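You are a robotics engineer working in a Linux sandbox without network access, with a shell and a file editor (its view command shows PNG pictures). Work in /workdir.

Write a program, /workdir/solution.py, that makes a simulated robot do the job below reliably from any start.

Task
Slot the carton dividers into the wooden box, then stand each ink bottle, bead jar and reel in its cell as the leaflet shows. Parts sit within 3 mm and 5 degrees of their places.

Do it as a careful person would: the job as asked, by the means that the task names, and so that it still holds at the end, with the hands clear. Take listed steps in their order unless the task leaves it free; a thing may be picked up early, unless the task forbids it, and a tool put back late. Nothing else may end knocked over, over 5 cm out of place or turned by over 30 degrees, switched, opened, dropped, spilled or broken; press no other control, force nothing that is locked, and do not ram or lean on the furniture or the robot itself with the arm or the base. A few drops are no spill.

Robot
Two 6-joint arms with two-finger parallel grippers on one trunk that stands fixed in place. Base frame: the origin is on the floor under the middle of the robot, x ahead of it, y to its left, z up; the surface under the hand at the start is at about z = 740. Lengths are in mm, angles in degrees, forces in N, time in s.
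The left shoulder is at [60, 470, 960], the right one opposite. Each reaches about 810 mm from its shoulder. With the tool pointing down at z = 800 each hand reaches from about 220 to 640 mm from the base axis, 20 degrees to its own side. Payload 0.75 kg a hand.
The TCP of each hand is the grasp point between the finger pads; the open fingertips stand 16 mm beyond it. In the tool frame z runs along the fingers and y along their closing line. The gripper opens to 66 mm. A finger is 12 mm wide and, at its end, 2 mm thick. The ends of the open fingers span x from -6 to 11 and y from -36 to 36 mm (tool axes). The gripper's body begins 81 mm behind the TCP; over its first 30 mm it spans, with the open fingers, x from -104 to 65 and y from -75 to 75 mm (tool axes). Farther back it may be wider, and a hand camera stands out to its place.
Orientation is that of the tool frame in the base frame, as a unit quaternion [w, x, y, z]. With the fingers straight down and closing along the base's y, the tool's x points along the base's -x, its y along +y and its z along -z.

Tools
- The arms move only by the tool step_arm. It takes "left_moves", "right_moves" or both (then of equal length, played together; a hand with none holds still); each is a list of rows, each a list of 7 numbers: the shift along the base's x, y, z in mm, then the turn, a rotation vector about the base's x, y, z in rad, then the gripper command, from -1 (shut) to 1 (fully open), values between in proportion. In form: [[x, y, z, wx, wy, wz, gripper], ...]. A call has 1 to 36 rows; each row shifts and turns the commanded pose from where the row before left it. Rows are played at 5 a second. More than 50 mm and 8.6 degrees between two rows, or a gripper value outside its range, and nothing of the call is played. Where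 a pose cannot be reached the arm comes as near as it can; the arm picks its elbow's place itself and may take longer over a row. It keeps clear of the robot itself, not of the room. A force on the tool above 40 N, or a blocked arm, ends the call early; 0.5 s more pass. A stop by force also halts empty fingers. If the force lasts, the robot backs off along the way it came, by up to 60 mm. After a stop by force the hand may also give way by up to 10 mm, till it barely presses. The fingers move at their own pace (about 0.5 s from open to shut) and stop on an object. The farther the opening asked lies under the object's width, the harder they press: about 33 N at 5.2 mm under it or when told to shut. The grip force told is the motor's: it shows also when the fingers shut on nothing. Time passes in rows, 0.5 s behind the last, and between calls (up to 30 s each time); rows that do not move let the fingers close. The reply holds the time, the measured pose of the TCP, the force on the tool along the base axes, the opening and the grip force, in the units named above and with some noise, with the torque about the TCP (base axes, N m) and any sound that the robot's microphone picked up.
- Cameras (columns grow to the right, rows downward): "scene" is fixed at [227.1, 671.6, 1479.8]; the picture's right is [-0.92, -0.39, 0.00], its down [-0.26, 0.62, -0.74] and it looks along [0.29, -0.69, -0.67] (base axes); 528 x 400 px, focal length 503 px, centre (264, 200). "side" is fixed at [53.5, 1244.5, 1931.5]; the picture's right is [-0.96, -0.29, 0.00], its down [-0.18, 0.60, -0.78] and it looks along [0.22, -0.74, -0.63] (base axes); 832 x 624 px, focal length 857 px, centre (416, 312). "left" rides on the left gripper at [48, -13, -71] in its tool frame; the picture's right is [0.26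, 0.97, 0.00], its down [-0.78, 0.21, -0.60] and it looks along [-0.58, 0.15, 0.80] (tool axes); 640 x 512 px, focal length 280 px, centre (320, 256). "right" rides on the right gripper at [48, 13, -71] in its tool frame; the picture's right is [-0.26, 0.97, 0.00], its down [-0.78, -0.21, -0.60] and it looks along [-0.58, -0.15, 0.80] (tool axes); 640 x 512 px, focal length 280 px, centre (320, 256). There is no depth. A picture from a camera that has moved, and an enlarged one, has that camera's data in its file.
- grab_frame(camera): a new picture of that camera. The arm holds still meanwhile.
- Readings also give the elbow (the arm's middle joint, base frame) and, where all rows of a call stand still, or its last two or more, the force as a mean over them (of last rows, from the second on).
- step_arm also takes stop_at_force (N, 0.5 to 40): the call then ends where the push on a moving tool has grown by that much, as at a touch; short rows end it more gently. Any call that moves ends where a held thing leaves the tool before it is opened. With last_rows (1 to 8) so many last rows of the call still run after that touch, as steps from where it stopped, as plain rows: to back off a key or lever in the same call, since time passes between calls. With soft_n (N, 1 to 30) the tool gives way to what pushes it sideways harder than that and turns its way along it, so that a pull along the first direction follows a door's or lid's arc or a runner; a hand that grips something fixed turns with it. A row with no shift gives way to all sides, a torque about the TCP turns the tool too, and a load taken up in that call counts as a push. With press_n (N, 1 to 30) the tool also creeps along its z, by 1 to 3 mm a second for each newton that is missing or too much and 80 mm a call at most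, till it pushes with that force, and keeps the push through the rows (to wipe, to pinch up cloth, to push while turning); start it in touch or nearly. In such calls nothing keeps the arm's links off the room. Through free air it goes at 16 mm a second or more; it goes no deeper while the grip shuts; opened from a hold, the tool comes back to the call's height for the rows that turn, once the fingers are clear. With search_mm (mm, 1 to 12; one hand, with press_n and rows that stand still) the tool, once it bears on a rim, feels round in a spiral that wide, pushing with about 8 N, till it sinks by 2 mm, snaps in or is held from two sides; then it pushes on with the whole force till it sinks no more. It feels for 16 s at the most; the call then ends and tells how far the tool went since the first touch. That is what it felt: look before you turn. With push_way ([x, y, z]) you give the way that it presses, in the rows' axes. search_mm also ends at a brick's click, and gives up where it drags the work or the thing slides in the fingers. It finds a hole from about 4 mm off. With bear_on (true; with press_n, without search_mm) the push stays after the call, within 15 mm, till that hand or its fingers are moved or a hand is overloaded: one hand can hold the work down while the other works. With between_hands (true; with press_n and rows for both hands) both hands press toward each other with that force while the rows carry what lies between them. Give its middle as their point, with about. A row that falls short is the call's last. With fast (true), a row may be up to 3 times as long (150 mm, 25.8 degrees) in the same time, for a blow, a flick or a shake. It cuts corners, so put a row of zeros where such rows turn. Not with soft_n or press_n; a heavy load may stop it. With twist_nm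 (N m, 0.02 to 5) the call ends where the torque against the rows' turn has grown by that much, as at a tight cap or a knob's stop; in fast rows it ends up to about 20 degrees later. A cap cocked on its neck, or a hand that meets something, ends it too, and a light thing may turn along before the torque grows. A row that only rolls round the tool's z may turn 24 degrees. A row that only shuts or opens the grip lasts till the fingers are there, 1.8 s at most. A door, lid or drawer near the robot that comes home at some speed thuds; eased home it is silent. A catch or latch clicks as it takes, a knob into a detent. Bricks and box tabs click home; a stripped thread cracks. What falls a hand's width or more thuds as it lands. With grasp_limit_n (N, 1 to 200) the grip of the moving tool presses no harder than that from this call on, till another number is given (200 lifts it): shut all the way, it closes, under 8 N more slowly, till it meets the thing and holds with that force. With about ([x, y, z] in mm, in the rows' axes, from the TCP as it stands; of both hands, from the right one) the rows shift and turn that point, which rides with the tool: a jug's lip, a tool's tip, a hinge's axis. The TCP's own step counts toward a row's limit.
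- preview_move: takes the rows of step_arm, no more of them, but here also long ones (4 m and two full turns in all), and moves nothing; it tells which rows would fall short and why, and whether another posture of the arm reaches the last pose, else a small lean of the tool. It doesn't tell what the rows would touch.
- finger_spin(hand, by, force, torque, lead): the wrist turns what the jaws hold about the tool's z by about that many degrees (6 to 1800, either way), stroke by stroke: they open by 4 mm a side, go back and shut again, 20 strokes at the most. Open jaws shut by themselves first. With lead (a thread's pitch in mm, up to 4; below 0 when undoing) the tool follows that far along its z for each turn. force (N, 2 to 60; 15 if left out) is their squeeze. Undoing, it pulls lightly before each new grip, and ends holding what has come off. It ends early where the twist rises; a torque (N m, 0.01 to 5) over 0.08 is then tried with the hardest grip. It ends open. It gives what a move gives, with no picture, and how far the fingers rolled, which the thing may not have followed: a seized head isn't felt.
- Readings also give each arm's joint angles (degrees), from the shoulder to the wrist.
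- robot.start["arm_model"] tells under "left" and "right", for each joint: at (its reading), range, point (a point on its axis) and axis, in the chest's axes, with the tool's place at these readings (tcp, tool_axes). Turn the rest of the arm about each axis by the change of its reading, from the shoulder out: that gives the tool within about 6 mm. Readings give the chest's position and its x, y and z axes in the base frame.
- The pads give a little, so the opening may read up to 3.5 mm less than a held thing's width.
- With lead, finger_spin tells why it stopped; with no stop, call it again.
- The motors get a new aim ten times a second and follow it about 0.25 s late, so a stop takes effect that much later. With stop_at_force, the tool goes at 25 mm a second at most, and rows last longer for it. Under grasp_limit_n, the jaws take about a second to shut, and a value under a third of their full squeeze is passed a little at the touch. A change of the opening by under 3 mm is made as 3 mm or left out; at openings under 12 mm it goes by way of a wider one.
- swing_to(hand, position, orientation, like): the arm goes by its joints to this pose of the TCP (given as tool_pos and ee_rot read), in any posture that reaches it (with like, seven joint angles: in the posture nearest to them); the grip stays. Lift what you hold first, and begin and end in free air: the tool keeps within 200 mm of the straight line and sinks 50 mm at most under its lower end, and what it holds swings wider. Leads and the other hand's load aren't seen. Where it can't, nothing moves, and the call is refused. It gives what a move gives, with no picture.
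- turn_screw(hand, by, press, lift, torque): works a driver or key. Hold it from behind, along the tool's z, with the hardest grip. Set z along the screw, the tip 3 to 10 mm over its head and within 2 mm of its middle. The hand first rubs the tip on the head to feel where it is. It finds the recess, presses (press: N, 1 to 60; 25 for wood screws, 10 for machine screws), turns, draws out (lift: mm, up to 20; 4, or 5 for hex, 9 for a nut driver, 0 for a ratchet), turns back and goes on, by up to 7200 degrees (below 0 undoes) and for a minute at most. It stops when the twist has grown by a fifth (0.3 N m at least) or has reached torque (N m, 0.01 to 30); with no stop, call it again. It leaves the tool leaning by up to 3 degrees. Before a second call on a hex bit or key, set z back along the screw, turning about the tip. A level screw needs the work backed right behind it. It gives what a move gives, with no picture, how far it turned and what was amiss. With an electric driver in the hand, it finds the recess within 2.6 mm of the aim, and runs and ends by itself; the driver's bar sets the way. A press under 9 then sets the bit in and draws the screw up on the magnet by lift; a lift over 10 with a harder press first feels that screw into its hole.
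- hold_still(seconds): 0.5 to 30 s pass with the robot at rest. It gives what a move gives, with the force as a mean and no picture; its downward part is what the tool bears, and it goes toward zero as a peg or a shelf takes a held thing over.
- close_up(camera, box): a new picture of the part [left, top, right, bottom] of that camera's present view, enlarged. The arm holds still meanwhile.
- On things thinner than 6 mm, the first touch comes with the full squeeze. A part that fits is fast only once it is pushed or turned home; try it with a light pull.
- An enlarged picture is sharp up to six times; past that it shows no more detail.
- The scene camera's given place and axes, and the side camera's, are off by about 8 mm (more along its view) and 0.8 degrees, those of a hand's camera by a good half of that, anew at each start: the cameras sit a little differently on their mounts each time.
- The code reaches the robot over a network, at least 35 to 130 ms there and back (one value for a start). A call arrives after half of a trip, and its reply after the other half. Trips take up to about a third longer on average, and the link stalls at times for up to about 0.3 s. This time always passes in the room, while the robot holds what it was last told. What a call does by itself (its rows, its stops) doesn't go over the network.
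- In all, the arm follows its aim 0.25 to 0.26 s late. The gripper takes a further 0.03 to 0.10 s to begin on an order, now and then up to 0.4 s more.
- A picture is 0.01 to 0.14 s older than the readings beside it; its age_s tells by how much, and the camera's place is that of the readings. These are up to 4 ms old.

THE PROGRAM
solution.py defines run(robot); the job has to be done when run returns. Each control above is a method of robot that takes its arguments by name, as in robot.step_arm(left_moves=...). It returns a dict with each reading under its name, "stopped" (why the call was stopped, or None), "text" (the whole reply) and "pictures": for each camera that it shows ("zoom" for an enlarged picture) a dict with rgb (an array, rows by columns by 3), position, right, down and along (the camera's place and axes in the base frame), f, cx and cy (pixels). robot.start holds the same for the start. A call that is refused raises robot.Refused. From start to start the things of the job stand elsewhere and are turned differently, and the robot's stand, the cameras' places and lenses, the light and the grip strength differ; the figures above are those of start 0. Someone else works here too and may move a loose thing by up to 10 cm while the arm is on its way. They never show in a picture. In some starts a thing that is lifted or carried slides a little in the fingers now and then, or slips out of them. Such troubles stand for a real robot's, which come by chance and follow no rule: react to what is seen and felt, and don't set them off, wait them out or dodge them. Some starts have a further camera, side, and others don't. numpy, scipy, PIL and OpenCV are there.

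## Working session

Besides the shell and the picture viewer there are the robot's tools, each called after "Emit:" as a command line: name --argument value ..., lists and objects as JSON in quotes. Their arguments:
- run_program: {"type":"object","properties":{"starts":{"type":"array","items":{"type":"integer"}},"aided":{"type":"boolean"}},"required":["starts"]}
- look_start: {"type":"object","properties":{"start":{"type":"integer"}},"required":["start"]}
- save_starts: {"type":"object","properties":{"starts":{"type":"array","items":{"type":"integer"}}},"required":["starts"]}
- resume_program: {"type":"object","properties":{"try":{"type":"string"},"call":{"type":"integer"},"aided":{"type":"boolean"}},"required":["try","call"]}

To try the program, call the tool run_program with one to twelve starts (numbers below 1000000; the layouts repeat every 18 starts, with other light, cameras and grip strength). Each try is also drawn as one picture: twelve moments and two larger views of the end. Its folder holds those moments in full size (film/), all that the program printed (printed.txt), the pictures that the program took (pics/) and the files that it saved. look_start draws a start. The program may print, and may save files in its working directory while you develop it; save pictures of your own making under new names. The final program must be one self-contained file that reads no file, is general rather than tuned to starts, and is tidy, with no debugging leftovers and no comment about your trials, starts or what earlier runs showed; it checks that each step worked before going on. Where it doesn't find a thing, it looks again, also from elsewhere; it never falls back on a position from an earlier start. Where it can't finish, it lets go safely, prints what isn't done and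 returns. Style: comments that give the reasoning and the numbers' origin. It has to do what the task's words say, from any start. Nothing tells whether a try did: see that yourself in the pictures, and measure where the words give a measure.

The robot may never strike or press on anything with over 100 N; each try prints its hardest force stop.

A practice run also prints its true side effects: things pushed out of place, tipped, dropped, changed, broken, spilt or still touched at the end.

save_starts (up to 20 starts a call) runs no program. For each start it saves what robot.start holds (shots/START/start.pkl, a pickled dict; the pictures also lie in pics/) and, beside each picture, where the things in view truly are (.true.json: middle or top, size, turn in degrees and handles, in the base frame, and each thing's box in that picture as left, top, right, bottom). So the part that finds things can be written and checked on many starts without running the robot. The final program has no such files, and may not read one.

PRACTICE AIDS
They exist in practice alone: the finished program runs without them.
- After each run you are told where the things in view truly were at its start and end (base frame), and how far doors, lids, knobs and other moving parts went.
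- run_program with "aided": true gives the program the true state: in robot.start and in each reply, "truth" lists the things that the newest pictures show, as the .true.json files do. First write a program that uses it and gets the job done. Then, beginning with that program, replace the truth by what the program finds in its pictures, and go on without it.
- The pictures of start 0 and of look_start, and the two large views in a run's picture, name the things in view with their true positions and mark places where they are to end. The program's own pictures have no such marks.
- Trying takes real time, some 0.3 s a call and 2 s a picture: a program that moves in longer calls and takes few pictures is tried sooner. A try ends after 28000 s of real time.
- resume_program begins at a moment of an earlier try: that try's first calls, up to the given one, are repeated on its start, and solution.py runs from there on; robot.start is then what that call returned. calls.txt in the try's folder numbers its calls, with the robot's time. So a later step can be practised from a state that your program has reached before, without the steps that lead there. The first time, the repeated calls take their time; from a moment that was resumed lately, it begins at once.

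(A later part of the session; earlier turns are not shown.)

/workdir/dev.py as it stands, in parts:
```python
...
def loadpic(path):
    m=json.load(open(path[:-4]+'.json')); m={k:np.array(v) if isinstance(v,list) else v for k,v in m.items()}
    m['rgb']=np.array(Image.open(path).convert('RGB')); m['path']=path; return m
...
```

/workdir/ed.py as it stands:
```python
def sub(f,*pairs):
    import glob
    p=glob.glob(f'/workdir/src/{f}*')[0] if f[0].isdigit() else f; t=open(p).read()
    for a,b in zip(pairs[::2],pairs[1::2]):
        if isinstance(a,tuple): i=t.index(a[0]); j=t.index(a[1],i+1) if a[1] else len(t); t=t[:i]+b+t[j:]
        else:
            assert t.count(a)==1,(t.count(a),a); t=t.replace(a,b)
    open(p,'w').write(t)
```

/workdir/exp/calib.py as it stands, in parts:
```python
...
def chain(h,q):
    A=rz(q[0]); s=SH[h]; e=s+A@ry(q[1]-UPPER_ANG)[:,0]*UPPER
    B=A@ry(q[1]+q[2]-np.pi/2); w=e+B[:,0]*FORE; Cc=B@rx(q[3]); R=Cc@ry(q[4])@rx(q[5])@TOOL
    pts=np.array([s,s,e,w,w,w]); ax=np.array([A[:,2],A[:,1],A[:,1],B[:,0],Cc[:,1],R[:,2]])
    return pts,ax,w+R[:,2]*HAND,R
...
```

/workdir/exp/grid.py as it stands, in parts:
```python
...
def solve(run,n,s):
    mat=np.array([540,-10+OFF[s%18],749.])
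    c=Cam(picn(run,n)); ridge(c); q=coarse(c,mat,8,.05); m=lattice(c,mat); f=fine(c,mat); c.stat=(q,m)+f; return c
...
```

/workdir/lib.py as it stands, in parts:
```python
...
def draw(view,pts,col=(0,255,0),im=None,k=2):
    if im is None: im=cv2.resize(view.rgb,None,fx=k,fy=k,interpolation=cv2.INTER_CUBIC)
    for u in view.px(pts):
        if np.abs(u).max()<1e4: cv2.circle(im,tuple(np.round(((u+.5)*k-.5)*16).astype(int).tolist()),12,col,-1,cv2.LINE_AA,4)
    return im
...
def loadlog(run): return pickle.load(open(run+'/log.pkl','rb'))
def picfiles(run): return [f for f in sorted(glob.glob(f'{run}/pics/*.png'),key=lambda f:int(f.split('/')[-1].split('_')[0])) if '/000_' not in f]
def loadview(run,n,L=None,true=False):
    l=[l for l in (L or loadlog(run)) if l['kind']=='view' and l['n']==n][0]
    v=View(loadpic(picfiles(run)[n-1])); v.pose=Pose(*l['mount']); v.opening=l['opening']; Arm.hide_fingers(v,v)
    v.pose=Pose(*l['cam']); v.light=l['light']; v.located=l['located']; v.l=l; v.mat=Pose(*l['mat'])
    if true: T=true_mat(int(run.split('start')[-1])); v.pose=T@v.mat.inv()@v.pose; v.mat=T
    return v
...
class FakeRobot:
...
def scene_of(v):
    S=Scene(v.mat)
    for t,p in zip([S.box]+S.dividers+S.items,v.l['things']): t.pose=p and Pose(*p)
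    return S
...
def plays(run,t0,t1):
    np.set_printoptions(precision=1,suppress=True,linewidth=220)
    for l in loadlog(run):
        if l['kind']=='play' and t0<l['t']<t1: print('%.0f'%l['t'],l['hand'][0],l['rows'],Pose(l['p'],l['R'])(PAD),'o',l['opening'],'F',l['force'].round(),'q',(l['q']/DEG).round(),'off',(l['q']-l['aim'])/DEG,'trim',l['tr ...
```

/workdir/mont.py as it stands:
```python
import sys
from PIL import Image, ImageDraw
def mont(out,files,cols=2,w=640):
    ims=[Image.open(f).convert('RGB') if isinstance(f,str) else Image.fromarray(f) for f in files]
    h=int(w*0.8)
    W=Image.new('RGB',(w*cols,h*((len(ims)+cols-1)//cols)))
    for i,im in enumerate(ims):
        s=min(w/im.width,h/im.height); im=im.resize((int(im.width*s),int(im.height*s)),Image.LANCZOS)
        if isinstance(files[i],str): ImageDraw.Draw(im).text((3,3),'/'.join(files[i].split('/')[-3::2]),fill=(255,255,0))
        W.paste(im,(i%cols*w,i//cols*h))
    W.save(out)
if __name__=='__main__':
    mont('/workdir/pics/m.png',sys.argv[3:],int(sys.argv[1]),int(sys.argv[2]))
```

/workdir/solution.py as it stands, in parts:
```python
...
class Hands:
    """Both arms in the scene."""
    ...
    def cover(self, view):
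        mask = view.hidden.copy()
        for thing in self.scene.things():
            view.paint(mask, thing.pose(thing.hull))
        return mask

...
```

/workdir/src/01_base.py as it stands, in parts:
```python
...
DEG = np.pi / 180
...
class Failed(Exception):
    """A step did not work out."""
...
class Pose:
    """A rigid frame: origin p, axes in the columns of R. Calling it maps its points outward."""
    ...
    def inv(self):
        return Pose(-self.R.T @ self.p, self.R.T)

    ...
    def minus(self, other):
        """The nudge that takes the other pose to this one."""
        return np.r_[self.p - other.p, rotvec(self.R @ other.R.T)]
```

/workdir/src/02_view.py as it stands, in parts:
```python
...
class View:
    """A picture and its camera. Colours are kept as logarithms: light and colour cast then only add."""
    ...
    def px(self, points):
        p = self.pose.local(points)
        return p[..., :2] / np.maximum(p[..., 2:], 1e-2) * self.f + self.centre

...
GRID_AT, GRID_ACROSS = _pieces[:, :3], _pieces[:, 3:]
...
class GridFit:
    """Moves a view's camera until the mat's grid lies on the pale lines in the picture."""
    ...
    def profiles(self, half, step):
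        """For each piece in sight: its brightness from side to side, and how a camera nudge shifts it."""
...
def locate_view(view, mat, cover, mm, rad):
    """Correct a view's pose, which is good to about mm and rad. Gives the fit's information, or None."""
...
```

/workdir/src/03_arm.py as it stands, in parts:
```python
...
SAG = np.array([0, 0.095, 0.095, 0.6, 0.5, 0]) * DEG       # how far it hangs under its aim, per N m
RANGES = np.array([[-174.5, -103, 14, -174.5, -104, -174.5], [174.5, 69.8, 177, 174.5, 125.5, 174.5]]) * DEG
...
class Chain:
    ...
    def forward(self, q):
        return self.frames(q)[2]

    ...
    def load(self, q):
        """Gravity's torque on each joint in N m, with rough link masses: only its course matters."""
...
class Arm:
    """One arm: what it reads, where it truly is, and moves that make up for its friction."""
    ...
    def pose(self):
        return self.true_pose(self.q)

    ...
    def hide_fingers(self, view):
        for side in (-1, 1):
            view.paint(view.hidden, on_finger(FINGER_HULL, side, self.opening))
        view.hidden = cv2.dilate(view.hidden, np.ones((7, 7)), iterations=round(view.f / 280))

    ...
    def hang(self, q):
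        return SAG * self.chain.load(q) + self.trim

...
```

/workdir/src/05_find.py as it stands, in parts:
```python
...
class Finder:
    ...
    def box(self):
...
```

```bash
cd /workdir; ./py - <<'E'
from lib import *
from mont import mont
np.set_printoptions(precision=3,suppress=False,linewidth=200)
ims=[]
for s in (24,31):
    run=f'runs/017_start{s}'; L=loadlog(run); l=[k for k in L if k['kind'] in('play','miss')][-1]; lv=[k for k in L if k['kind']=='view'][-1]
    v=View(loadpic(picfiles(run)[-1])); v.pose=Pose(*l['mount']); v.opening=l['opening']; Arm.hide_fingers(v,v); v.pose=e=Pose(l['p'],l['R'])@Pose(*l['mount'])
    v.l=lv; v.mat=Pose(*lv['mat']); S=scene_of(v); H=Hands.__new__(Hands); H.scene=S
    g=GridFit(v,S.mat,H.cover(v)); info=locate_view(v,S.mat,H.cover(v),3,.01); print(info is not None and np.linalg.eigvalsh(info),v.pose.minus(e))
    use,off,prof,J,sc=g.profiles(1.5,.125); print(len(use),GRID_AT[use][:,:2].T,prof.max(1))
    ims.append(draw(v,g.at[use]))
mont('pics/m.png',ims,2,800)
E
for s in 19 22 61 66; do echo == $s; grep -E 'INJECT|While|No way|found;|^[0-9/]+ p[0-9]+ [a-z]+ (bottle|jar|reel) ' runs/017_start$s/printed.txt | cut -c1-170 | head -60; done
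```

```text
[-1.117e-11  2.794e+00  1.021e+02  6.918e+06  1.492e+07  3.630e+07] [-3.105e-01  8.308e-01  1.526e-01 -1.251e-03  2.832e-04 -4.447e-04]
16 [[ 120.  120.  120.  120.  120.  120.  120.  120.  120.  130.  130.  130.  130.  130.  130.  130.]
 [-110.  -90.  -70.  -10.   10.   70.   90.  110.  130. -120. -100.  -80.   80.  100.  120.  140.]] [0.042 0.039 0.04  0.039 0.033 0.033 0.037 0.037 0.04  0.024 0.05  0.029 0.028 0.074 0.028 0.019]
[8.875e-12 2.635e-01 8.478e+00 1.425e+05 1.268e+07 3.315e+07] [ 0.468  0.074 -0.832  0.002  0.006  0.002]
12 [[120. 120. 120. 120. 130. 130. 130. 130. 130. 130. 130. 130.]
 [ 10.  30.  50.  70. -60. -40. -20.   0.  20.  40.  60.  80.]] [0.035 0.035 0.036 0.029 0.017 0.024 0.026 0.061 0.023 0.021 0.025 0.007]
== 19
52/40 p16 found; lost: [] [0.9 0.89 0.87 0.95 0.9 0.75 0.86 0.91 0.9 0.93 0.82 0.9]
287/226 p106 pink jar R0 x0 h36>310,-20(6.7)
312/236 p108 INJECT pink jar 4
While bringing the pink jar: the pink jar slipped out of the right hand.
326/242 p110 found; lost: [] [0.9 0.89 0.87 0.95 0.77 0.75 0.86 0.91 0.9 0.93 0.82 0.9]
326/242 p110 pink jar L48f x0 h26>500,170(12.5)
358/259 p115 brown reel L48 x0 h41>580,170(12.1)
390/275 p120 yellow bottle L28f x0 h50>(0.2)
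406/283 p122 INJECT yellow bottle 3
While bringing the yellow bottle: the yellow bottle slipped out of the left hand.
430/293 p126 found; lost: [] [0.9 0.79 0.87 0.95 0.77 0.75 0.86 0.91 0.9 0.93 0.82 0.9]
430/293 p126 brown reel L12f x0 h41>580,170(6.2)
480/311 p131 brown reel L12f x0 h41>580,170(6.2)
507/327 p136 brown reel L12f x0 h41>580,170(6.2)
534/343 p141 brown reel L12f x0 h41>580,170(6.2)
563/361 p146 brown reel L12f x0 h41>580,170(6.2)
592/378 p151 brown reel L12f x0 h41>580,170(6.2)
620/394 p156 brown reel L12f x0 h41>580,170(6.2)
652/413 p161 brown reel L12f x0 h41>580,170(6.2)
682/430 p166 brown reel L12f x0 h41>580,170(6.2)
715/452 p171 brown reel L12f x0 h41>580,170(6.2)
748/471 p176 brown reel L12f x0 h41>580,170(6.2)
780/491 p181 brown reel L12f x0 h41>580,170(6.2)
810/508 p186 brown reel L12f x0 h41>580,170(6.2)
840/525 p191 brown reel L12f x0 h41>580,170(6.2)
870/543 p196 brown reel L12f x0 h41>580,170(6.2)
899/561 p201 green bottle R40 x0 h50>(1.3)
913/570 p203 INJECT green bottle 1
While bringing the green bottle: the green bottle slipped out of the right hand.
936/581 p207 found; lost: [] [0.9 0.79 0.73 0.95 0.77 0.75 0.86 0.91 0.9 0.93 0.82 0.9]
936/581 p207 green bottle L36f x0 h50>(0.5)
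980/613 p218 red bottle R36f x0 h50>310,0(7.4)
1014/631 p223 red bottle L20f x0 h50>(0.1)
1035/645 p225 INJECT red bottle 6
While bringing the red bottle: the red bottle slipped out of the left hand.
1063/656 p229 found; lost: [] [0.82 0.79 0.73 0.95 0.77 0.75 0.86 0.91 0.9 0.93 0.82 0.9]
1063/656 p229 red bottle L56f x0 h50>(2.6)
1115/689 p242 blue bottle R130f x0 h26>414,-135L(23.7)
While bringing the blue bottle: the blue bottle slipped out of the right hand.
1145/706 p246 found; lost: [] [0.82 0.79 0.73 0.9 0.77 0.75 0.86 0.91 0.9 0.93 0.82 0.9]
1145/706 p246 blue bottle R120f x0 h26>465,-164L(22.9)
1184/724 p251 blue bottle R36f x0 h26>440,-150(8.4)
1218/740 p256 blue bottle R32f x0 h50>(0.3)
1264/782 p269 teal jar L40 x0 h43>(4.6)
While bringing the teal jar: the left hand does not get to its place.
1284/795 p270 teal jar L40 x0 h43>(4.6)
While bringing the teal jar: the left hand does not get to its place.
1299/807 p271 teal jar L40 x0 h43>(4.8)
While bringing the teal jar: the left hand does not get to its place.
1314/819 p272 teal jar L40 x0 h43>(4.8)
While bringing the teal jar: the left hand does not get to its place.
1328/831 p273 teal jar L40 x0 h43>(4.8)
While bringing the teal jar: the left hand does not get to its place.
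1342/843 p274 teal jar L40 x0 h43>(4.8)
While bringing the teal jar: the left hand does not get to its place.
1360/857 p275 purple jar R32f x0 h36>(0.5)
1401/888 p286 pink jar L12f x0 h36>(0.0)
1436/913 p297 orange jar R24f x0 h36>(0.2)
1483/944 p308 brown reel L12f x0 h41>(0.0)
1536/982 p319 grey reel R24f x0 h41>(0.1)
== 22
48/40 p16 found; lost: [] [0.91 0.89 0.93 0.84 0.81 0.77 0.78 0.89 0.86 0.85 0.83 0.79]
372/282 p122 yellow bottle L36f x0 h50>(0.7)
419/320 p134 green bottle R130 x0 h26>416,111L(25.3)
440/329 p136 INJECT green bottle 1
While bringing the green bottle: the green bottle slipped out of the right hand.
455/335 p138 found; lost: ['green bottle'] [0.91 0.89 0.23 0.84 0.81 0.77 0.78 0.89 0.86 0.85 0.83 0.79]
489/361 p150 found; lost: [] [0.91 0.89 0.82 0.84 0.81 0.77 0.78 0.89 0.86 0.85 0.83 0.79]
489/361 p150 green bottle L44f x0 h26>314,3(13.6)
522/377 p155 green bottle R32f x0 h50>(0.3)
563/403 p166 red bottle R46 x0 h54>(4.1)
606/436 p177 blue bottle R24f x0 h50>(0.1)
636/462 p188 teal jar L43 x0 h43>(5.2)
While bringing the teal jar: the teal jar is not where it was.
649/469 p191 found; lost: [] [0.91 0.89 0.82 0.84 0.81 0.71 0.78 0.89 0.86 0.85 0.83 0.79]
649/469 p191 teal jar R40f x0 h36>(6.5)
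693/500 p202 purple jar R24f x0 h36>(0.2)
715/511 p204 INJECT purple jar 2
While bringing the purple jar: the purple jar slipped out of the right hand.
737/522 p208 found; lost: [] [0.91 0.89 0.82 0.84 0.81 0.71 0.87 0.89 0.86 0.85 0.83 0.79]
737/522 p208 purple jar R24f x0 h36>(0.3)
769/547 p219 pink jar R40 x0 h43>(2.9)
811/574 p230 orange jar R32 x0 h36>(1.2)
843/605 p241 brown reel R24f x0 h41>(0.1)
861/614 p243 INJECT brown reel 4
While bringing the brown reel: the brown reel slipped out of the right hand.
884/625 p247 found; lost: [] [0.91 0.89 0.82 0.84 0.81 0.71 0.87 0.89 0.86 0.87 0.83 0.79]
884/625 p247 brown reel R80f x0 h26>549,-153L(18.2)
927/643 p252 brown reel R40f x0 h26>549,-179(8.6)
958/659 p257 brown reel R24f x0 h41>(0.1)
988/687 p268 grey reel R12 x0 h41>(0.1)
1025/718 p279 white reel R32 x0 h41>(1.3)
1044/730 p281 INJECT white reel 4
While bringing the white reel: the white reel slipped out of the right hand.
1067/741 p285 found; lost: [] [0.91 0.89 0.82 0.84 0.81 0.71 0.87 0.89 0.84 0.87 0.83 0.79]
No way to move the white reel just now.
1067/741 p285 black reel R12 x0 h41>(0.1)
1135/776 p300 blue bottle R24f x0 h50>(0.1)
1168/804 p311 brown reel R20 x0 h41>(0.8)
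No way to move the white reel just now.
No way to move the white reel just now.
No way to move the white reel just now.
== 61
54/40 p16 found; lost: [] [0.89 0.85 0.75 0.77 0.75 0.69 0.78 0.82 0.82 0.96 0.71 0.79]
410/293 p126 teal jar L48f x0 h36>490,145(11.5)
437/306 p128 INJECT teal jar 5
While bringing the teal jar: the teal jar slipped out of the left hand.
458/312 p130 found; lost: [] [0.89 0.85 0.75 0.77 0.75 0.76 0.78 0.82 0.82 0.96 0.71 0.79]
458/312 p130 teal jar L8f x0 h36>570,145(6.5)
494/329 p135 white reel R48 x0 h41>470,-175(12.1)
528/349 p140 yellow bottle L36f x0 h50>(0.5)
547/358 p142 INJECT yellow bottle 1
While bringing the yellow bottle: the yellow bottle slipped out of the left hand.
572/368 p146 found; lost: [] [0.89 0.85 0.75 0.77 0.75 0.76 0.78 0.82 0.82 0.96 0.71 0.79]
572/368 p146 yellow bottle L36f x0 h50>(0.6)
612/399 p157 green bottle R32f x0 h50>(0.3)
632/410 p159 INJECT green bottle 3
While bringing the green bottle: the green bottle slipped out of the right hand.
664/422 p163 found; lost: [] [0.89 0.85 0.69 0.77 0.75 0.76 0.78 0.82 0.82 0.96 0.71 0.79]
664/422 p163 green bottle R32f x0 h50>(0.4)
702/450 p174 red bottle R46 x0 h54>(4.5)
723/460 p176 INJECT red bottle 5
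While bringing the red bottle: the red bottle slipped out of the right hand.
746/471 p180 found; lost: [] [0.89 0.85 0.69 0.77 0.75 0.76 0.78 0.82 0.82 0.96 0.71 0.79]
No way to move the red bottle just now.
746/471 p180 blue bottle R24f x0 h50>(0.1)
820/527 p195 blue bottle R24f x0 h50>(0.2)
850/557 p205 teal jar L28f x0 h36>(0.4)
902/590 p216 purple jar R24f x0 h36>(0.2)
952/620 p227 pink jar R40 x0 h43>(3.3)
996/649 p238 orange jar R16 x0 h36>(0.1)
1028/675 p249 brown reel R40f x0 h41>(1.0)
1079/704 p260 grey reel R16 x0 h41>(0.1)
1115/730 p271 white reel R32 x0 h41>(1.4)
1158/758 p282 black reel R16 x0 h41>(0.1)
No way to move the red bottle just now.
No way to move the red bottle just now.
No way to move the red bottle just now.
== 66
51/40 p16 found; lost: [] [0.92 0.93 0.85 0.81 0.9 0.7 0.76 0.86 0.87 0.85 0.84 0.84]
379/275 p116 yellow bottle R36f x0 h50>(0.7)
400/284 p118 INJECT yellow bottle 5
While bringing the yellow bottle: the yellow bottle slipped out of the right hand.
424/295 p122 found; lost: [] [0.92 0.85 0.85 0.81 0.9 0.7 0.76 0.86 0.87 0.85 0.84 0.84]
424/295 p122 yellow bottle L36f x0 h50>(10.2)
460/314 p127 yellow bottle L36f x-2 h54>(0.1)
476/332 p135 green bottle R32f x0 h50>(0.3)
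516/360 p146 red bottle R44 x0 h50>(3.2)
552/385 p157 blue bottle R32f x0 h50>(0.3)
590/416 p168 teal jar L43 x0 h43>(4.8)
634/450 p179 purple jar R20f x0 h36>(0.2)
692/499 p194 pink jar R40 x0 h43>(3.0)
While bringing the pink jar: the pink jar is not where it was.
708/505 p197 found; lost: [] [0.92 0.85 0.85 0.81 0.89 0.7 0.76 0.86 0.87 0.85 0.84 0.84]
708/505 p197 pink jar R40 x0 h43>(3.0)
729/514 p199 INJECT pink jar 6
While bringing the pink jar: the pink jar slipped out of the right hand.
754/525 p203 found; lost: [] [0.92 0.85 0.85 0.81 0.81 0.7 0.76 0.86 0.87 0.85 0.84 0.84]
754/525 p203 pink jar L64 x0 h43>(8.7)
While bringing the pink jar: the left hand missed the pink jar.
796/554 p209 found; lost: ['pink jar'] [0.92 0.85 0.85 0.81 0.68 0.7 0.76 0.86 0.87 0.85 0.84 0.84]
839/581 p221 found; lost: [] [0.92 0.85 0.85 0.81 0.7 0.7 0.76 0.86 0.87 0.85 0.84 0.84]
839/581 p221 green bottle L43 x0 h54>600,130(19.1)
891/598 p226 pink jar R40 x0 h43>(12.1)
945/638 p240 orange jar R12f x0 h36>(0.0)
988/669 p251 brown reel R20f x0 h41>(0.1)
1030/698 p262 grey reel R12 x0 h41>(0.1)
1064/724 p273 white reel R28 x0 h41>(1.2)
1081/735 p275 INJECT white reel 5
While bringing the white reel: the white reel slipped out of the right hand.
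1103/746 p279 found; lost: ['white reel'] [0.92 0.85 0.85 0.81 0.7 0.7 0.76 0.86 0.0 0.85 0.84 0.84]
1151/773 p291 found; lost: ['white reel'] [0.92 0.85 0.85 0.81 0.7 0.7 0.76 0.86 0.0 0.85 0.84 0.84]
1215/799 p303 found; lost: ['white reel'] [0.92 0.85 0.85 0.81 0.7 0.7 0.76 0.86 0.0 0.85 0.84 0.84]
1215/799 p303 black reel R8 x0 h41>(0.0)
1305/847 p322 found; lost: ['white reel'] [0.92 0.74 0.85 0.81 0.7 0.7 0.76 0.86 0.54 0.85 0.84 0.84]
1338/857 p326 found; lost: ['white reel'] [0.92 0.74 0.85 0.81 0.7 0.7 0.76 0.86 0.0 0.85 0.84 0.84]
1386/884 p338 found; lost: ['white reel'] [0.92 0.74 0.85 0.81 0.7 0.7 0.76 0.86 0.0 0.85 0.84 0.84]
1445/910 p350 found; lost: ['white reel'] [0.92 0.74 0.85 0.81 0.7 0.7 0.76 0.86 0.0 0.85 0.84 0.84]
1445/910 p350 red bottle L28f x0 h50>520,128(6.9)
1507/927 p355 yellow bottle L61 x0 h54>(8.6)
While bringing the yellow bottle: the yellow bottle is not where it was.
1537/943 p361 found; lost: ['white reel'] [0.92 0.84 0.85 0.81 0.7 0.7 0.76 0.86 0.52 0.85 0.84 0.84]
1564/953 p365 found; lost: ['white reel'] [0.92 0.84 0.85 0.81 0.7 0.7 0.76 0.86 0.52 0.85 0.84 0.84]
1612/980 p377 found; lost: ['white reel'] [0.92 0.84 0.85 0.81 0.7 0.7 0.76 0.86 0.0 0.85 0.84 0.84]
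1678/1006 p389 found; lost: ['white reel'] [0.92 0.84 0.85 0.81 0.7 0.7 0.76 0.86 0.0 0.85 0.84 0.84]
1678/1006 p389 yellow bottle L40f x0 h50>(1.0)
1739/1033 p400 green bottle L43 x0 h54>(4.0)
1778/1063 p411 orange jar R20 x0 h36>(5.3)
1850/1116 p432 found; lost: ['white reel'] [0.92 0.84 0.85 0.81 0.7 0.7 0.76 0.86 0.0 0.85 0.84 0.84]
1896/1143 p444 found; lost: ['white reel'] [0.92 0.84 0.85 0.81 0.7 0.7 0.76 0.86 0.0 0.85 0.84 0.84]
1959/1169 p456 found; lost: ['white reel'] [0.92 0.84 0.85 0.81 0.7 0.7 0.76 0.86 0.0 0.85 0.84 0.84]
1959/1169 p456 red bottle L28f x0 h50>(0.3)
2053/1213 p475 found; lost: ['white reel'] [0.92 0.84 0.85 0.81 0.7 0.7 0.76 0.86 0.0 0.85 0.84 0.84]
2101/1240 p487 found; lost: ['white reel'] [0.92 0.84 0.85 0.81 0.7 0.7 0.76 0.86 0.0 0.85 0.84 0.84]
2163/1266 p499 found; lost: ['white reel'] [0.92 0.84 0.85 0.81 0.7 0.7 0.76 0.86 0.0 0.85 0.84 0.84]
2163/1266 p499 yellow bottle L40f x0 h50>(1.2)
```

View /workdir/pics/m.png

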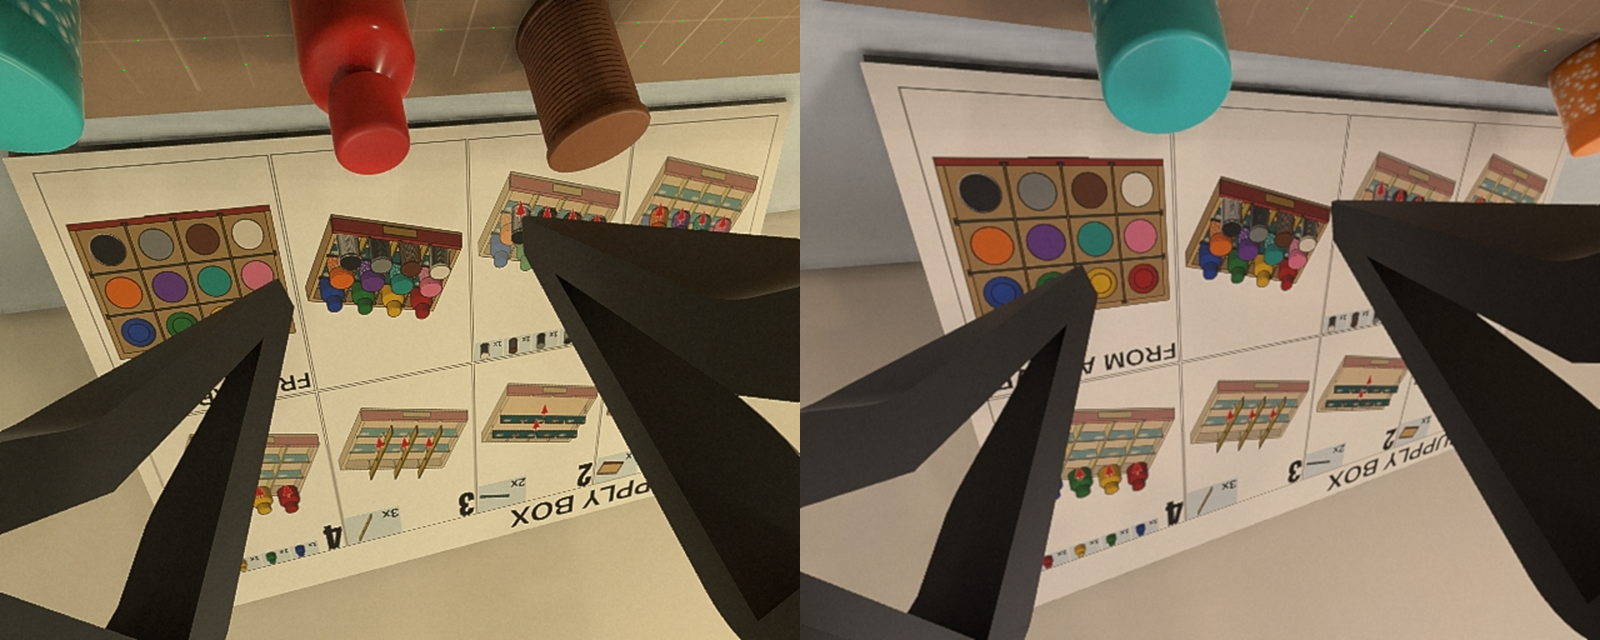

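```bash
cd /workdir; grep -n -A12 '^1264/782' runs/017_start19/printed.txt | cut -c1-200; grep -n -A8 '^1115/689 p242 blue' runs/017_start19/printed.txt | cut -c1-200; ./py - <<'E'
from lib import *
plays('runs/017_start19',1264,1286)
np.set_printoptions(precision=1,suppress=True,linewidth=200)
for l in loadlog('runs/017_start19'):
    if l['kind']=='settle' and 1264<l['t']<1286: print(l['miss']*[1,1,1,57,57,57])
plays('runs/017_start19',1120,1140)
E
for s in 0 20 21 29 34 78 24 31; do echo == $s; grep -E 'INJECT|While|No way' runs/017_start$s/printed.txt | cut -c1-120 | head -20; done
```

```text
395:1264/782 p269 teal jar L40 x0 h43>(4.6)
396-1274/785 p270   refit teal jar True [0.73 0.06 -0.2] 0.8700000047683716 49
397-While bringing the teal jar: the left hand does not get to its place.
398-1284/795 p270 teal jar L40 x0 h43>(4.6)
399-1289/797 p271   refit teal jar True [0.5 0.01 -0.25] 0.9100000262260437 60
400-While bringing the teal jar: the left hand does not get to its place.
401-1299/807 p271 teal jar L40 x0 h43>(4.8)
402-1304/809 p272   refit teal jar True [-0.04 0.02 -0.1] 0.8700000047683716 58
403-While bringing the teal jar: the left hand does not get to its place.
404-1314/819 p272 teal jar L40 x0 h43>(4.8)
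405-1318/821 p273   refit teal jar True [0.18 -0.04 -0.05] 0.8899999856948853 60
406-While bringing the teal jar: the left hand does not get to its place.
407-1328/831 p273 teal jar L40 x0 h43>(4.8)
350:1115/689 p242 blue bottle R130f x0 h26>414,-135L(23.7)
351-1123/691 p243   refit blue bottle True [0.34 -0.08 -0.21] 1.0 58
352-1128/694 p244   refit blue bottle False [0.25 0.48 -0.19] 0.8999999761581421 60
353-1131/698 p244   at grasp [0.63 0.62 0.21 0.25 -0.11 -0.08]
354-1133/699 p244   shut 32.0 30.9 27.0
355-   !! [1135.7, 700] ['stopped in row 8 (right hand): the held thing left the tool; the commanded pose is now the measured one']
356-While bringing the blue bottle: the blue bottle slipped out of the right hand.
357-1145/706 p246 found; lost: [] [0.82 0.79 0.73 0.9 0.77 0.75 0.86 0.91 0.9 0.93 0.82 0.9]
358-1145/706 p246 blue bottle R120f x0 h26>465,-164L(22.9)
1264 r 6 [566.  -57.5 838.2] o 27.8 F [ 2.  1. -5.] q [ 40.  51.  56.   8.  40. 157.] off [-0.1  1.9  1.9 -0.3 -0.6  0. ] trim [0.1 0.1 0.3]
1272 r 22 [ 369.1 -357.5  974.8] o 27.8 F [5. 3. 0.] q [ 25.  -1. 106.  -4.  74.   4.] off [0.2 1.2 0.1 0.2 0.1 0.4] trim [0.1 0.  0.7]
1274 l 7 [631.6  51.7 838.4] o 66.0 F [-9.  7.  1.] q [-39.  58.  46.  26.  42. -41.] off [ 0.1 -0.   4.7  1.4 -3.4 -1.2] trim [0.2 0.3 1.1]
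1276 l 3 [630.3  51.3 822.5] o 48.1 F [-8.  7.  1.] q [-39.  59.  46.  25.  42. -41.] off [ 0.3 -0.1  4.9  1.5 -3.4 -1.4] trim [ 0.3 -0.1  1.6]
1277 l 1 [630.2  50.9 820.9] o 48.1 F [ 6. -4.  1.] q [-39.  59.  46.  26.  41. -41.] off [ 0.3  0.8  4.3  1.7 -3.2 -1.6] trim [ 0.3 -0.4  1.8]
1278 l 1 [630.   49.9 820.6] o 48.1 F [ 4. -5. -0.] q [-39.  59.  46.  25.  41. -41.] off [ 0.3  0.9  4.2  2.  -3.4 -2. ] trim [ 0.3 -0.4  1.8]
1278 l 1 [629.9  49.8 820.6] o 48.1 F [ 1. -1. -0.] q [-39.  59.  46.  25.  41. -41.] off [ 0.3  0.9  4.3  2.1 -3.4 -2.3] trim [ 0.3 -0.4  1.8]
1279 l 1 [629.8  49.9 820.6] o 48.1 F [ 1. -1. -0.] q [-39.  59.  46.  25.  41. -41.] off [ 0.3  0.8  4.3  2.  -3.4 -2.3] trim [ 0.3 -0.4  1.8]
1280 l 1 [629.7  49.6 820.5] o 48.1 F [ 0. -1. -1.] q [-39.  59.  46.  25.  41. -41.] off [ 0.3  0.8  4.3  1.9 -3.4 -2.3] trim [ 0.3 -0.4  1.8]
1281 l 1 [629.7  49.6 820.5] o 48.1 F [ 0. -0. -1.] q [-39.  59.  46.  25.  41. -41.] off [ 0.3  0.8  4.3  1.9 -3.4 -2.2] trim [ 0.3 -0.4  1.8]
1282 l 1 [629.6  49.5 820.5] o 48.1 F [-0. -0.  0.] q [-39.  59.  46.  25.  41. -41.] off [ 0.3  0.9  4.3  1.9 -3.4 -2.2] trim [ 0.3 -0.4  1.8]
1283 l 1 [629.6  49.5 820.5] o 48.1 F [1. 0. 0.] q [-39.  59.  46.  25.  41. -41.] off [ 0.3  0.8  4.3  1.8 -3.4 -2.1] trim [ 0.3 -0.4  1.8]
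1284 l 4 [627.3  49.2 828.3] o 48.1 F [ 6. -5. -4.] q [-39.  58.  48.  25.  41. -40.] off [ 0.3  1.8  4.7  2.2 -3.9 -2.3] trim [ 0.3 -0.4  1.8]
[ 1.7 -0.8  7.1  0.2  0.5  0.6]
[1.9 0.2 7.4 0.5 0.5 0.7]
[2.  0.3 7.4 0.5 0.5 0.7]
[2.  0.3 7.4 0.5 0.5 0.7]
[2.2 0.5 7.5 0.5 0.5 0.7]
[2.2 0.5 7.5 0.5 0.5 0.7]
[2.2 0.6 7.5 0.5 0.5 0.7]
[2.3 0.6 7.5 0.5 0.4 0.7]
1123 r 20 [ 739.9 -300.6  841.3] o 65.8 F [-8. -3.  1.] q [  21.   59.   43.  -24.   41. -149.] off [0.3 0.6 0.7 0.1 0.6 0.5] trim [ 0.1 -0.   0.3]
1125 r 4 [ 738.2 -299.5  827. ] o 45.8 F [-1. -1.  2.] q [  21.   60.   45.  -25.   39. -148.] off [-0.2  0.4  0.4  0.3  0.5 -0.2] trim [0.  0.  0.1]
1128 r 9 [ 739.8 -299.8  758. ] o 45.8 F [-10.  -5.   3.] q [  21.   67.   44.  -29.   33. -143.] off [ 0.1  0.6  0.9  0.   0.6 -0.3] trim [ 0.  -0.   0.2]
1129 r 1 [ 741.7 -298.5  758.3] o 45.8 F [2. 0. 2.] q [  21.   67.   44.  -29.   32. -143.] off [ 0.   0.4  0.6 -0.4  0.1  0.4] trim [ 0.  -0.   0.1]
1130 r 1 [ 740.1 -298.   756.5] o 45.8 F [ 3.  3. -2.] q [  21.   67.   44.  -29.   32. -143.] off [ 0.   1.2  0.7 -0.4 -0.3  0.5] trim [ 0.  -0.1  0.1]
1130 r 1 [ 740.  -298.   756.4] o 45.8 F [5. 2. 0.] q [  21.   67.   44.  -29.   32. -143.] off [ 0.1  1.2  0.6 -0.1 -0.3  0.1] trim [ 0.  -0.1  0.2]
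1131 r 1 [ 739.2 -299.5  755.4] o 45.8 F [ 2.  0. -1.] q [  21.   67.   44.  -29.   33. -144.] off [ 0.   1.2  0.6 -0.1 -0.  -0.1] trim [ 0.  -0.1  0.2]
1133 r 4 [ 738.5 -300.   755.3] o 30.9 F [-4. -2.  1.] q [  21.   67.   44.  -29.   33. -143.] off [ 0.1  1.1  0.7 -0.1  0.3  0.2] trim [ 0.  -0.   0.1]
1136 r 11 [ 736.3 -299.5  817.7] o 0.0 F [7. 3. 0.] q [  21.   60.   45.  -25.   39. -148.] off [-0.2  4.5  2.3 -1.3 -3.2  1.8] trim [ 0.  -0.   0.1]
1138 r 4 [ 733.3 -298.5  831.7] o 0.0 F [-0.  0. -3.] q [  22.   59.   44.  -23.   41. -149.] off [ 0.   2.3  1.5  0.1 -0.3  0.1] trim [ 0.  -0.   0.1]
== 0
413/307 p130 INJECT orange jar 2
While bringing the orange jar: the orange jar slipped out of the left hand.
477/341 p139 INJECT yellow bottle 1
While bringing the yellow bottle: the yellow bottle slipped out of the left hand.
560/387 p156 INJECT green bottle 4
While bringing the green bottle: the green bottle slipped out of the right hand.
763/529 p206 INJECT purple jar 1
While bringing the purple jar: the purple jar slipped out of the right hand.
== 20
370/256 p108 INJECT yellow bottle 2
While bringing the yellow bottle: the yellow bottle slipped out of the left hand.
479/319 p128 INJECT green bottle 3
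While bringing the green bottle: the green bottle slipped out of the right hand.
While bringing the blue bottle: the blue bottle is not where it was.
666/434 p167 INJECT blue bottle 5
While bringing the blue bottle: the blue bottle slipped out of the right hand.
1038/693 p255 INJECT white reel 5
While bringing the white reel: the white reel slipped out of the left hand.
== 21
397/283 p123 INJECT orange jar 4
While bringing the orange jar: the orange jar slipped out of the left hand.
681/457 p173 INJECT red bottle 2
While bringing the red bottle: the red bottle slipped out of the right hand.
845/543 p200 INJECT blue bottle 4
While bringing the blue bottle: the blue bottle slipped out of the right hand.
954/601 p221 INJECT teal jar 5
While bringing the teal jar: the teal jar slipped out of the right hand.
== 29
459/359 p150 INJECT yellow bottle 5
While bringing the yellow bottle: the yellow bottle slipped out of the right hand.
While bringing the green bottle: the green bottle slipped out of the right hand.
584/440 p173 INJECT green bottle 3
While bringing the green bottle: the green bottle slipped out of the right hand.
725/528 p204 INJECT blue bottle 4
While bringing the blue bottle: the blue bottle slipped out of the right hand.
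813/579 p221 INJECT teal jar 4
While bringing the teal jar: the teal jar slipped out of the right hand.
== 34
729/523 p204 INJECT purple jar 5
While bringing the purple jar: the purple jar slipped out of the right hand.
While bringing the purple jar: the purple jar lies the other way round.
979/672 p255 INJECT brown reel 3
While bringing the brown reel: the brown reel slipped out of the left hand.
== 78
While bringing the green bottle: the grey reel is not where it was.
577/361 p143 INJECT green bottle 3
While bringing the green bottle: the green bottle slipped out of the right hand.
711/439 p171 INJECT blue bottle 5
While bringing the blue bottle: the blue bottle slipped out of the right hand.
1050/674 p263 INJECT white reel 6
While bringing the white reel: the white reel slipped out of the right hand.
== 24
435/311 p135 INJECT grey reel 1
While bringing the green bottle: the grey reel slipped out of the right hand.
== 31
338/253 p109 INJECT yellow bottle 5
While bringing the yellow bottle: the yellow bottle slipped out of the left hand.
427/301 p126 INJECT green bottle 6
While bringing the green bottle: the green bottle slipped out of the right hand.
471/321 p132 INJECT blue bottle 4
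While bringing the green bottle: the blue bottle slipped out of the right hand.
```

```bash
cd /workdir; ./py - <<'E'
from lib import *
np.set_printoptions(precision=1,suppress=True,linewidth=200)
last=None
for l in loadlog('runs/017_start19'):
    if l['kind'] in('play','swing') and 880<l['t']<1280:
        if l['kind']=='swing' or l['text']: print('   ',l['kind'],l['hand'],'%.0f'%l['t'],l['text'])
        if l['hand']=='left':
            off=(l['q']-l['aim'])/DEG
            if last is None or abs(off[4]-last[4])>0.9: print('%.0f'%l['t'],l['rows'],off,l['trim']/DEG); last=off
# how large do wrist trims get in normal runs
for run in sorted(glob.glob('runs/015_*')+glob.glob('runs/017_*')):
    L=[l for l in loadlog(run) if l['kind']=='play']; print(run[5:],[ (np.abs([l['trim'] for l in L if l['hand']==h]).max(0)/DEG) for h in ('left','right')])
E
```

```text
881 4 [ 0.3  1.1  0.3 -0.1 -0.2  0.4] [ 0.2  0.6  0.1 -0.2 -0.2  0.3]
    play right 918 ['heard: thud']
931 11 [ 0.2  1.1  1.5  0.1 -1.5  0.2] [ 0.1  0.   1.2 -0.1 -1.   0.6]
951 3 [ 0.1  1.1  0.9 -0.3 -0.6  0.2] [ 0.1  0.   1.3  0.1 -1.2  0. ]
1035 10 [ 0.3  1.9  2.9  0.3 -1.7  1.3] [ 0.1  0.2  1.2  0.  -0.9  0.5]
1075 18 [0.1 1.1 0.9 0.  0.  0.5] [ 0.1 -0.   1.2  0.1 -1.1  0.2]
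1081 1 [ 0.1  0.5  1.2 -0.5 -1.   0.9] [ 0.1  0.2  0.6 -0.2 -0.6  0.6]
1093 36 [ 0.3  2.4  0.6 -0.3 -0.1 -0.7] [ 0.2  0.   1.1 -0.2 -1.2  0.4]
    play right 1136 ['stopped in row 8 (right hand): the held thing left the tool; the commanded pose is now the measured one']
    swing right 1136 []
1239 23 [ 0.1  1.8  3.2 -0.6 -3.3  1.8] [ 0.2  0.5  0.6  0.6 -0.5 -0.7]
015_start59 [array([0.4, 0.9, 0.6, 0.5, 0.6, 0.5]), array([0.3, 0.8, 1.8, 0.5, 1.4, 1.2])]
015_start61 [array([0.4, 1. , 1.3, 0.8, 1.2, 1. ]), array([0.4, 0.6, 1.4, 0.8, 1. , 0.8])]
015_start62 [array([0.3, 1. , 0.8, 0.8, 0.5, 0.5]), array([0.5, 0.6, 1. , 0.9, 1.1, 0.8])]
015_start63 [array([0.5, 1.3, 1.7, 0.7, 0.8, 0.8]), array([0.5, 0.6, 1.5, 0.8, 0.6, 1. ])]
015_start65 [array([0.2, 0.6, 0.5, 0.4, 0.6, 0.4]), array([0.4, 0.6, 0.7, 0.9, 0.9, 1.2])]
015_start66 [array([0.3, 0.9, 0.9, 0.6, 0.9, 0.6]), array([0.6, 0.6, 1. , 0.6, 0.6, 0.9])]
015_start69 [array([0.4, 0.6, 1.1, 0.6, 1.1, 0.8]), array([0.3, 1.2, 1.6, 1.1, 1.3, 1.5])]
015_start71 [array([0.3, 0.6, 0.6, 0.6, 0.7, 0.5]), array([0.3, 1.2, 1.6, 1.1, 0.9, 1.4])]
015_start74 [array([0.4, 1.2, 1.8, 0.8, 1.1, 1.1]), array([0.4, 0.5, 0.7, 0.5, 0.4, 0.4])]
015_start78 [array([0.2, 0.3, 0.7, 0.2, 0.4, 0.5]), array([0.2, 0.4, 0.5, 0.3, 0.4, 0.3])]
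015_start82 [array([0.4, 0.6, 1.8, 1.1, 1.3, 1. ]), array([0.4, 1. , 1.3, 1.1, 0.9, 1.1])]
015_start85 [array([0.4, 0.6, 0.8, 0.9, 0.8, 0.7]), array([0.4, 1. , 0.9, 1. , 0.6, 1.6])]
017_start0 [array([0.6, 0.8, 1. , 0.8, 0.9, 0.9]), array([0.5, 0.6, 1. , 0.8, 1. , 1. ])]
017_start19 [array([0.8, 1.2, 1.8, 1.8, 1.8, 1.8]), array([0.3, 0.6, 1.4, 0.5, 0.7, 0.7])]
017_start20 [array([0.4, 1. , 1. , 0.9, 0.7, 1.1]), array([0.3, 0.7, 0.9, 0.7, 0.8, 0.8])]
017_start21 [array([0.3, 0.5, 1.2, 0.9, 1.1, 1. ]), array([0.4, 1.2, 1.5, 0.7, 0.9, 1.1])]
017_start22 [array([0.4, 0.4, 1.2, 0.7, 0.9, 0.6]), array([0.5, 1.1, 1.3, 1. , 1. , 1.2])]
017_start24 [array([0.3, 0.9, 1. , 0.4, 0.8, 0.5]), array([0.2, 0.4, 0.7, 0.4, 0.6, 0.5])]
017_start29 [array([0.6, 0.4, 0.8, 0.6, 0.7, 0.5]), array([0.5, 0.9, 1.8, 1. , 1.3, 0.9])]
017_start31 [array([0.4, 0.6, 1.2, 1. , 0.9, 0.9]), array([0.4, 0.7, 1.2, 0.6, 1.1, 0.5])]
017_start34 [array([0.5, 0.6, 0.8, 0.4, 0.7, 0.7]), array([0.5, 1. , 1.2, 0.9, 0.9, 1. ])]
017_start61 [array([0.4, 0.6, 1.4, 0.8, 1.1, 0.8]), array([0.5, 0.5, 1.1, 0.6, 0.8, 0.6])]
017_start66 [array([0.6, 1.7, 1.8, 1. , 1.7, 1.4]), array([0.7, 0.9, 1.6, 0.7, 1. , 1.8])]
017_start78 [array([0.3, 0.5, 1.4, 0.7, 0.6, 0.7]), array([0.3, 0.5, 1. , 0.8, 0.9, 0.9])]
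```

```bash
cd /workdir; ./py - <<'E'
from lib import *
np.set_printoptions(precision=1,suppress=True,linewidth=220)
for run,h in (('015_start82','left'),('015_start74','left'),('015_start69','right'),('015_start59','right'),('015_start65','left')):
    A=Arm(FakeRobot(0),h); L=[l for l in loadlog('runs/'+run) if l['kind']=='play' and l['hand']==h and l['rows']<5]
    o=[]
    for t in range(0,1000,125):
        M=[A.chain.forward(l['q']-SAG*A.chain.load(l['q'])).minus(A.chain.forward(l['aim']))*[1,1,1,57,57,57] for l in L if t<l['t']<t+125]
        if len(M)>4: o.append('%d%s'%(t,np.median(M,0)[:3]))
    print(run,h,*o)
E
```

```text
015_start82 left 0[-0.3  0.2  0.1] 125[-0.6  1.2 -0.9] 250[-1.7  2.4 -2.1] 375[-1.3  2.8 -2.3] 500[-2.   1.8 -3.2] 625[-1.   1.8 -2.1] 750[-0.1  1.9 -0.4]
015_start74 left 0[ 0.5  0.7 -0. ] 125[ 0.2 -1.3  4.3] 250[ 0.4 -1.5 -2.4] 375[ 0.4  0.3 -4. ] 500[ 1.5  0.4 -2.5] 625[ 2.6  0.  -2.9] 750[ 1.2 -0.1 -3.3] 875[ 1.9  0.4 -1.3]
015_start69 right 125[-0.1 -1.3 -1.7] 375[-0.4 -0.5 -1.1] 500[ 0.  -0.  -0.7] 625[ 0.8  0.3 -1.3] 750[ 0.8  0.6 -2.1]
015_start59 right 0[ 0.5  0.2 -1.2] 125[-1.1  0.3 -2.2] 250[-0.8 -1.2 -2.1] 375[-1.9 -1.6 -2.3] 500[-1.8 -1.8 -3. ] 625[-1.1 -1.8 -1.2] 750[-1.6 -1.9 -1.7] 875[-2.8 -1.5 -0.1]
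015_start65 left 0[-0.1  0.  -1.2] 125[-0.8  0.2 -3.3] 250[ 0.7 -0.3 -1. ]
```

```bash
cd /workdir; ./py - <<'E'
from ed import sub
sub('03','''            weight = np.linalg.cholesky(np.linalg.inv(np.linalg.inv(info) + np.linalg.inv(self.TRUST))).T
''','''            # The picture's and the model's errors add up. A strip of grid leaves some directions wholly open.
            sizes, directions = np.linalg.eigh(self.TRUST - self.TRUST @ np.linalg.solve(self.TRUST + info, self.TRUST))
            weight = (directions * np.sqrt(sizes.clip(0))).T
''',
'''            if reply["stopped"] or "out of reach" in reply["text"]:     # either way, the robot has changed its aim
                self.aim_known = False
''','''            if reply["stopped"] or "out of reach" in reply["text"]:     # either way, the robot has changed its aims
                self.aim_known = self.partner.aim_known = False
''',
'''        self.aim_q = q = np.clip(self.q - self.hang(self.q), *RANGES)
''','''        self.trim = np.clip(self.trim, -0.4 * DEG, 0.4 * DEG)       # more than that was making up for a wrong aim
        self.aim_q = q = np.clip(self.q - self.hang(self.q), *RANGES)
''',
'''            if np.abs(miss).max() > 5 * DEG:        # twice what friction and lag explain
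                self.aim_known = False
                return "it did not arrive"
''','''            if np.abs(miss).max() > 5 * DEG:        # twice what friction and lag explain
                self.aim_known = False
                return "it did not arrive"
''')
sub('07','''        raise Failed(f"the {arm.hand} hand does not get to its place")''','''        arm.aim_known = False
        raise Failed(f"the {arm.hand} hand does not get to its place")''')
E
./py - <<'E'
from lib import *
from mont import mont
ims=[]
for s,ns in ((66,(276,279,200,203)),(22,(282,285)),(61,(177,)),(19,(123,))):
    run=f'runs/017_start{s}'; L=loadlog(run)
    for n in ns:
        v=loadview(run,n,L); c=v.px(scene_of(v).box.pose([20,0,20])).astype(int); c=np.clip(c,[160,128],[480,384])
        ims.append(cv2.resize(v.rgb[c[1]-128:c[1]+128,c[0]-160:c[0]+160],None,fx=2,fy=2))
mont('pics/m.png',ims,4,480)
E
```

```text
(no output)
```

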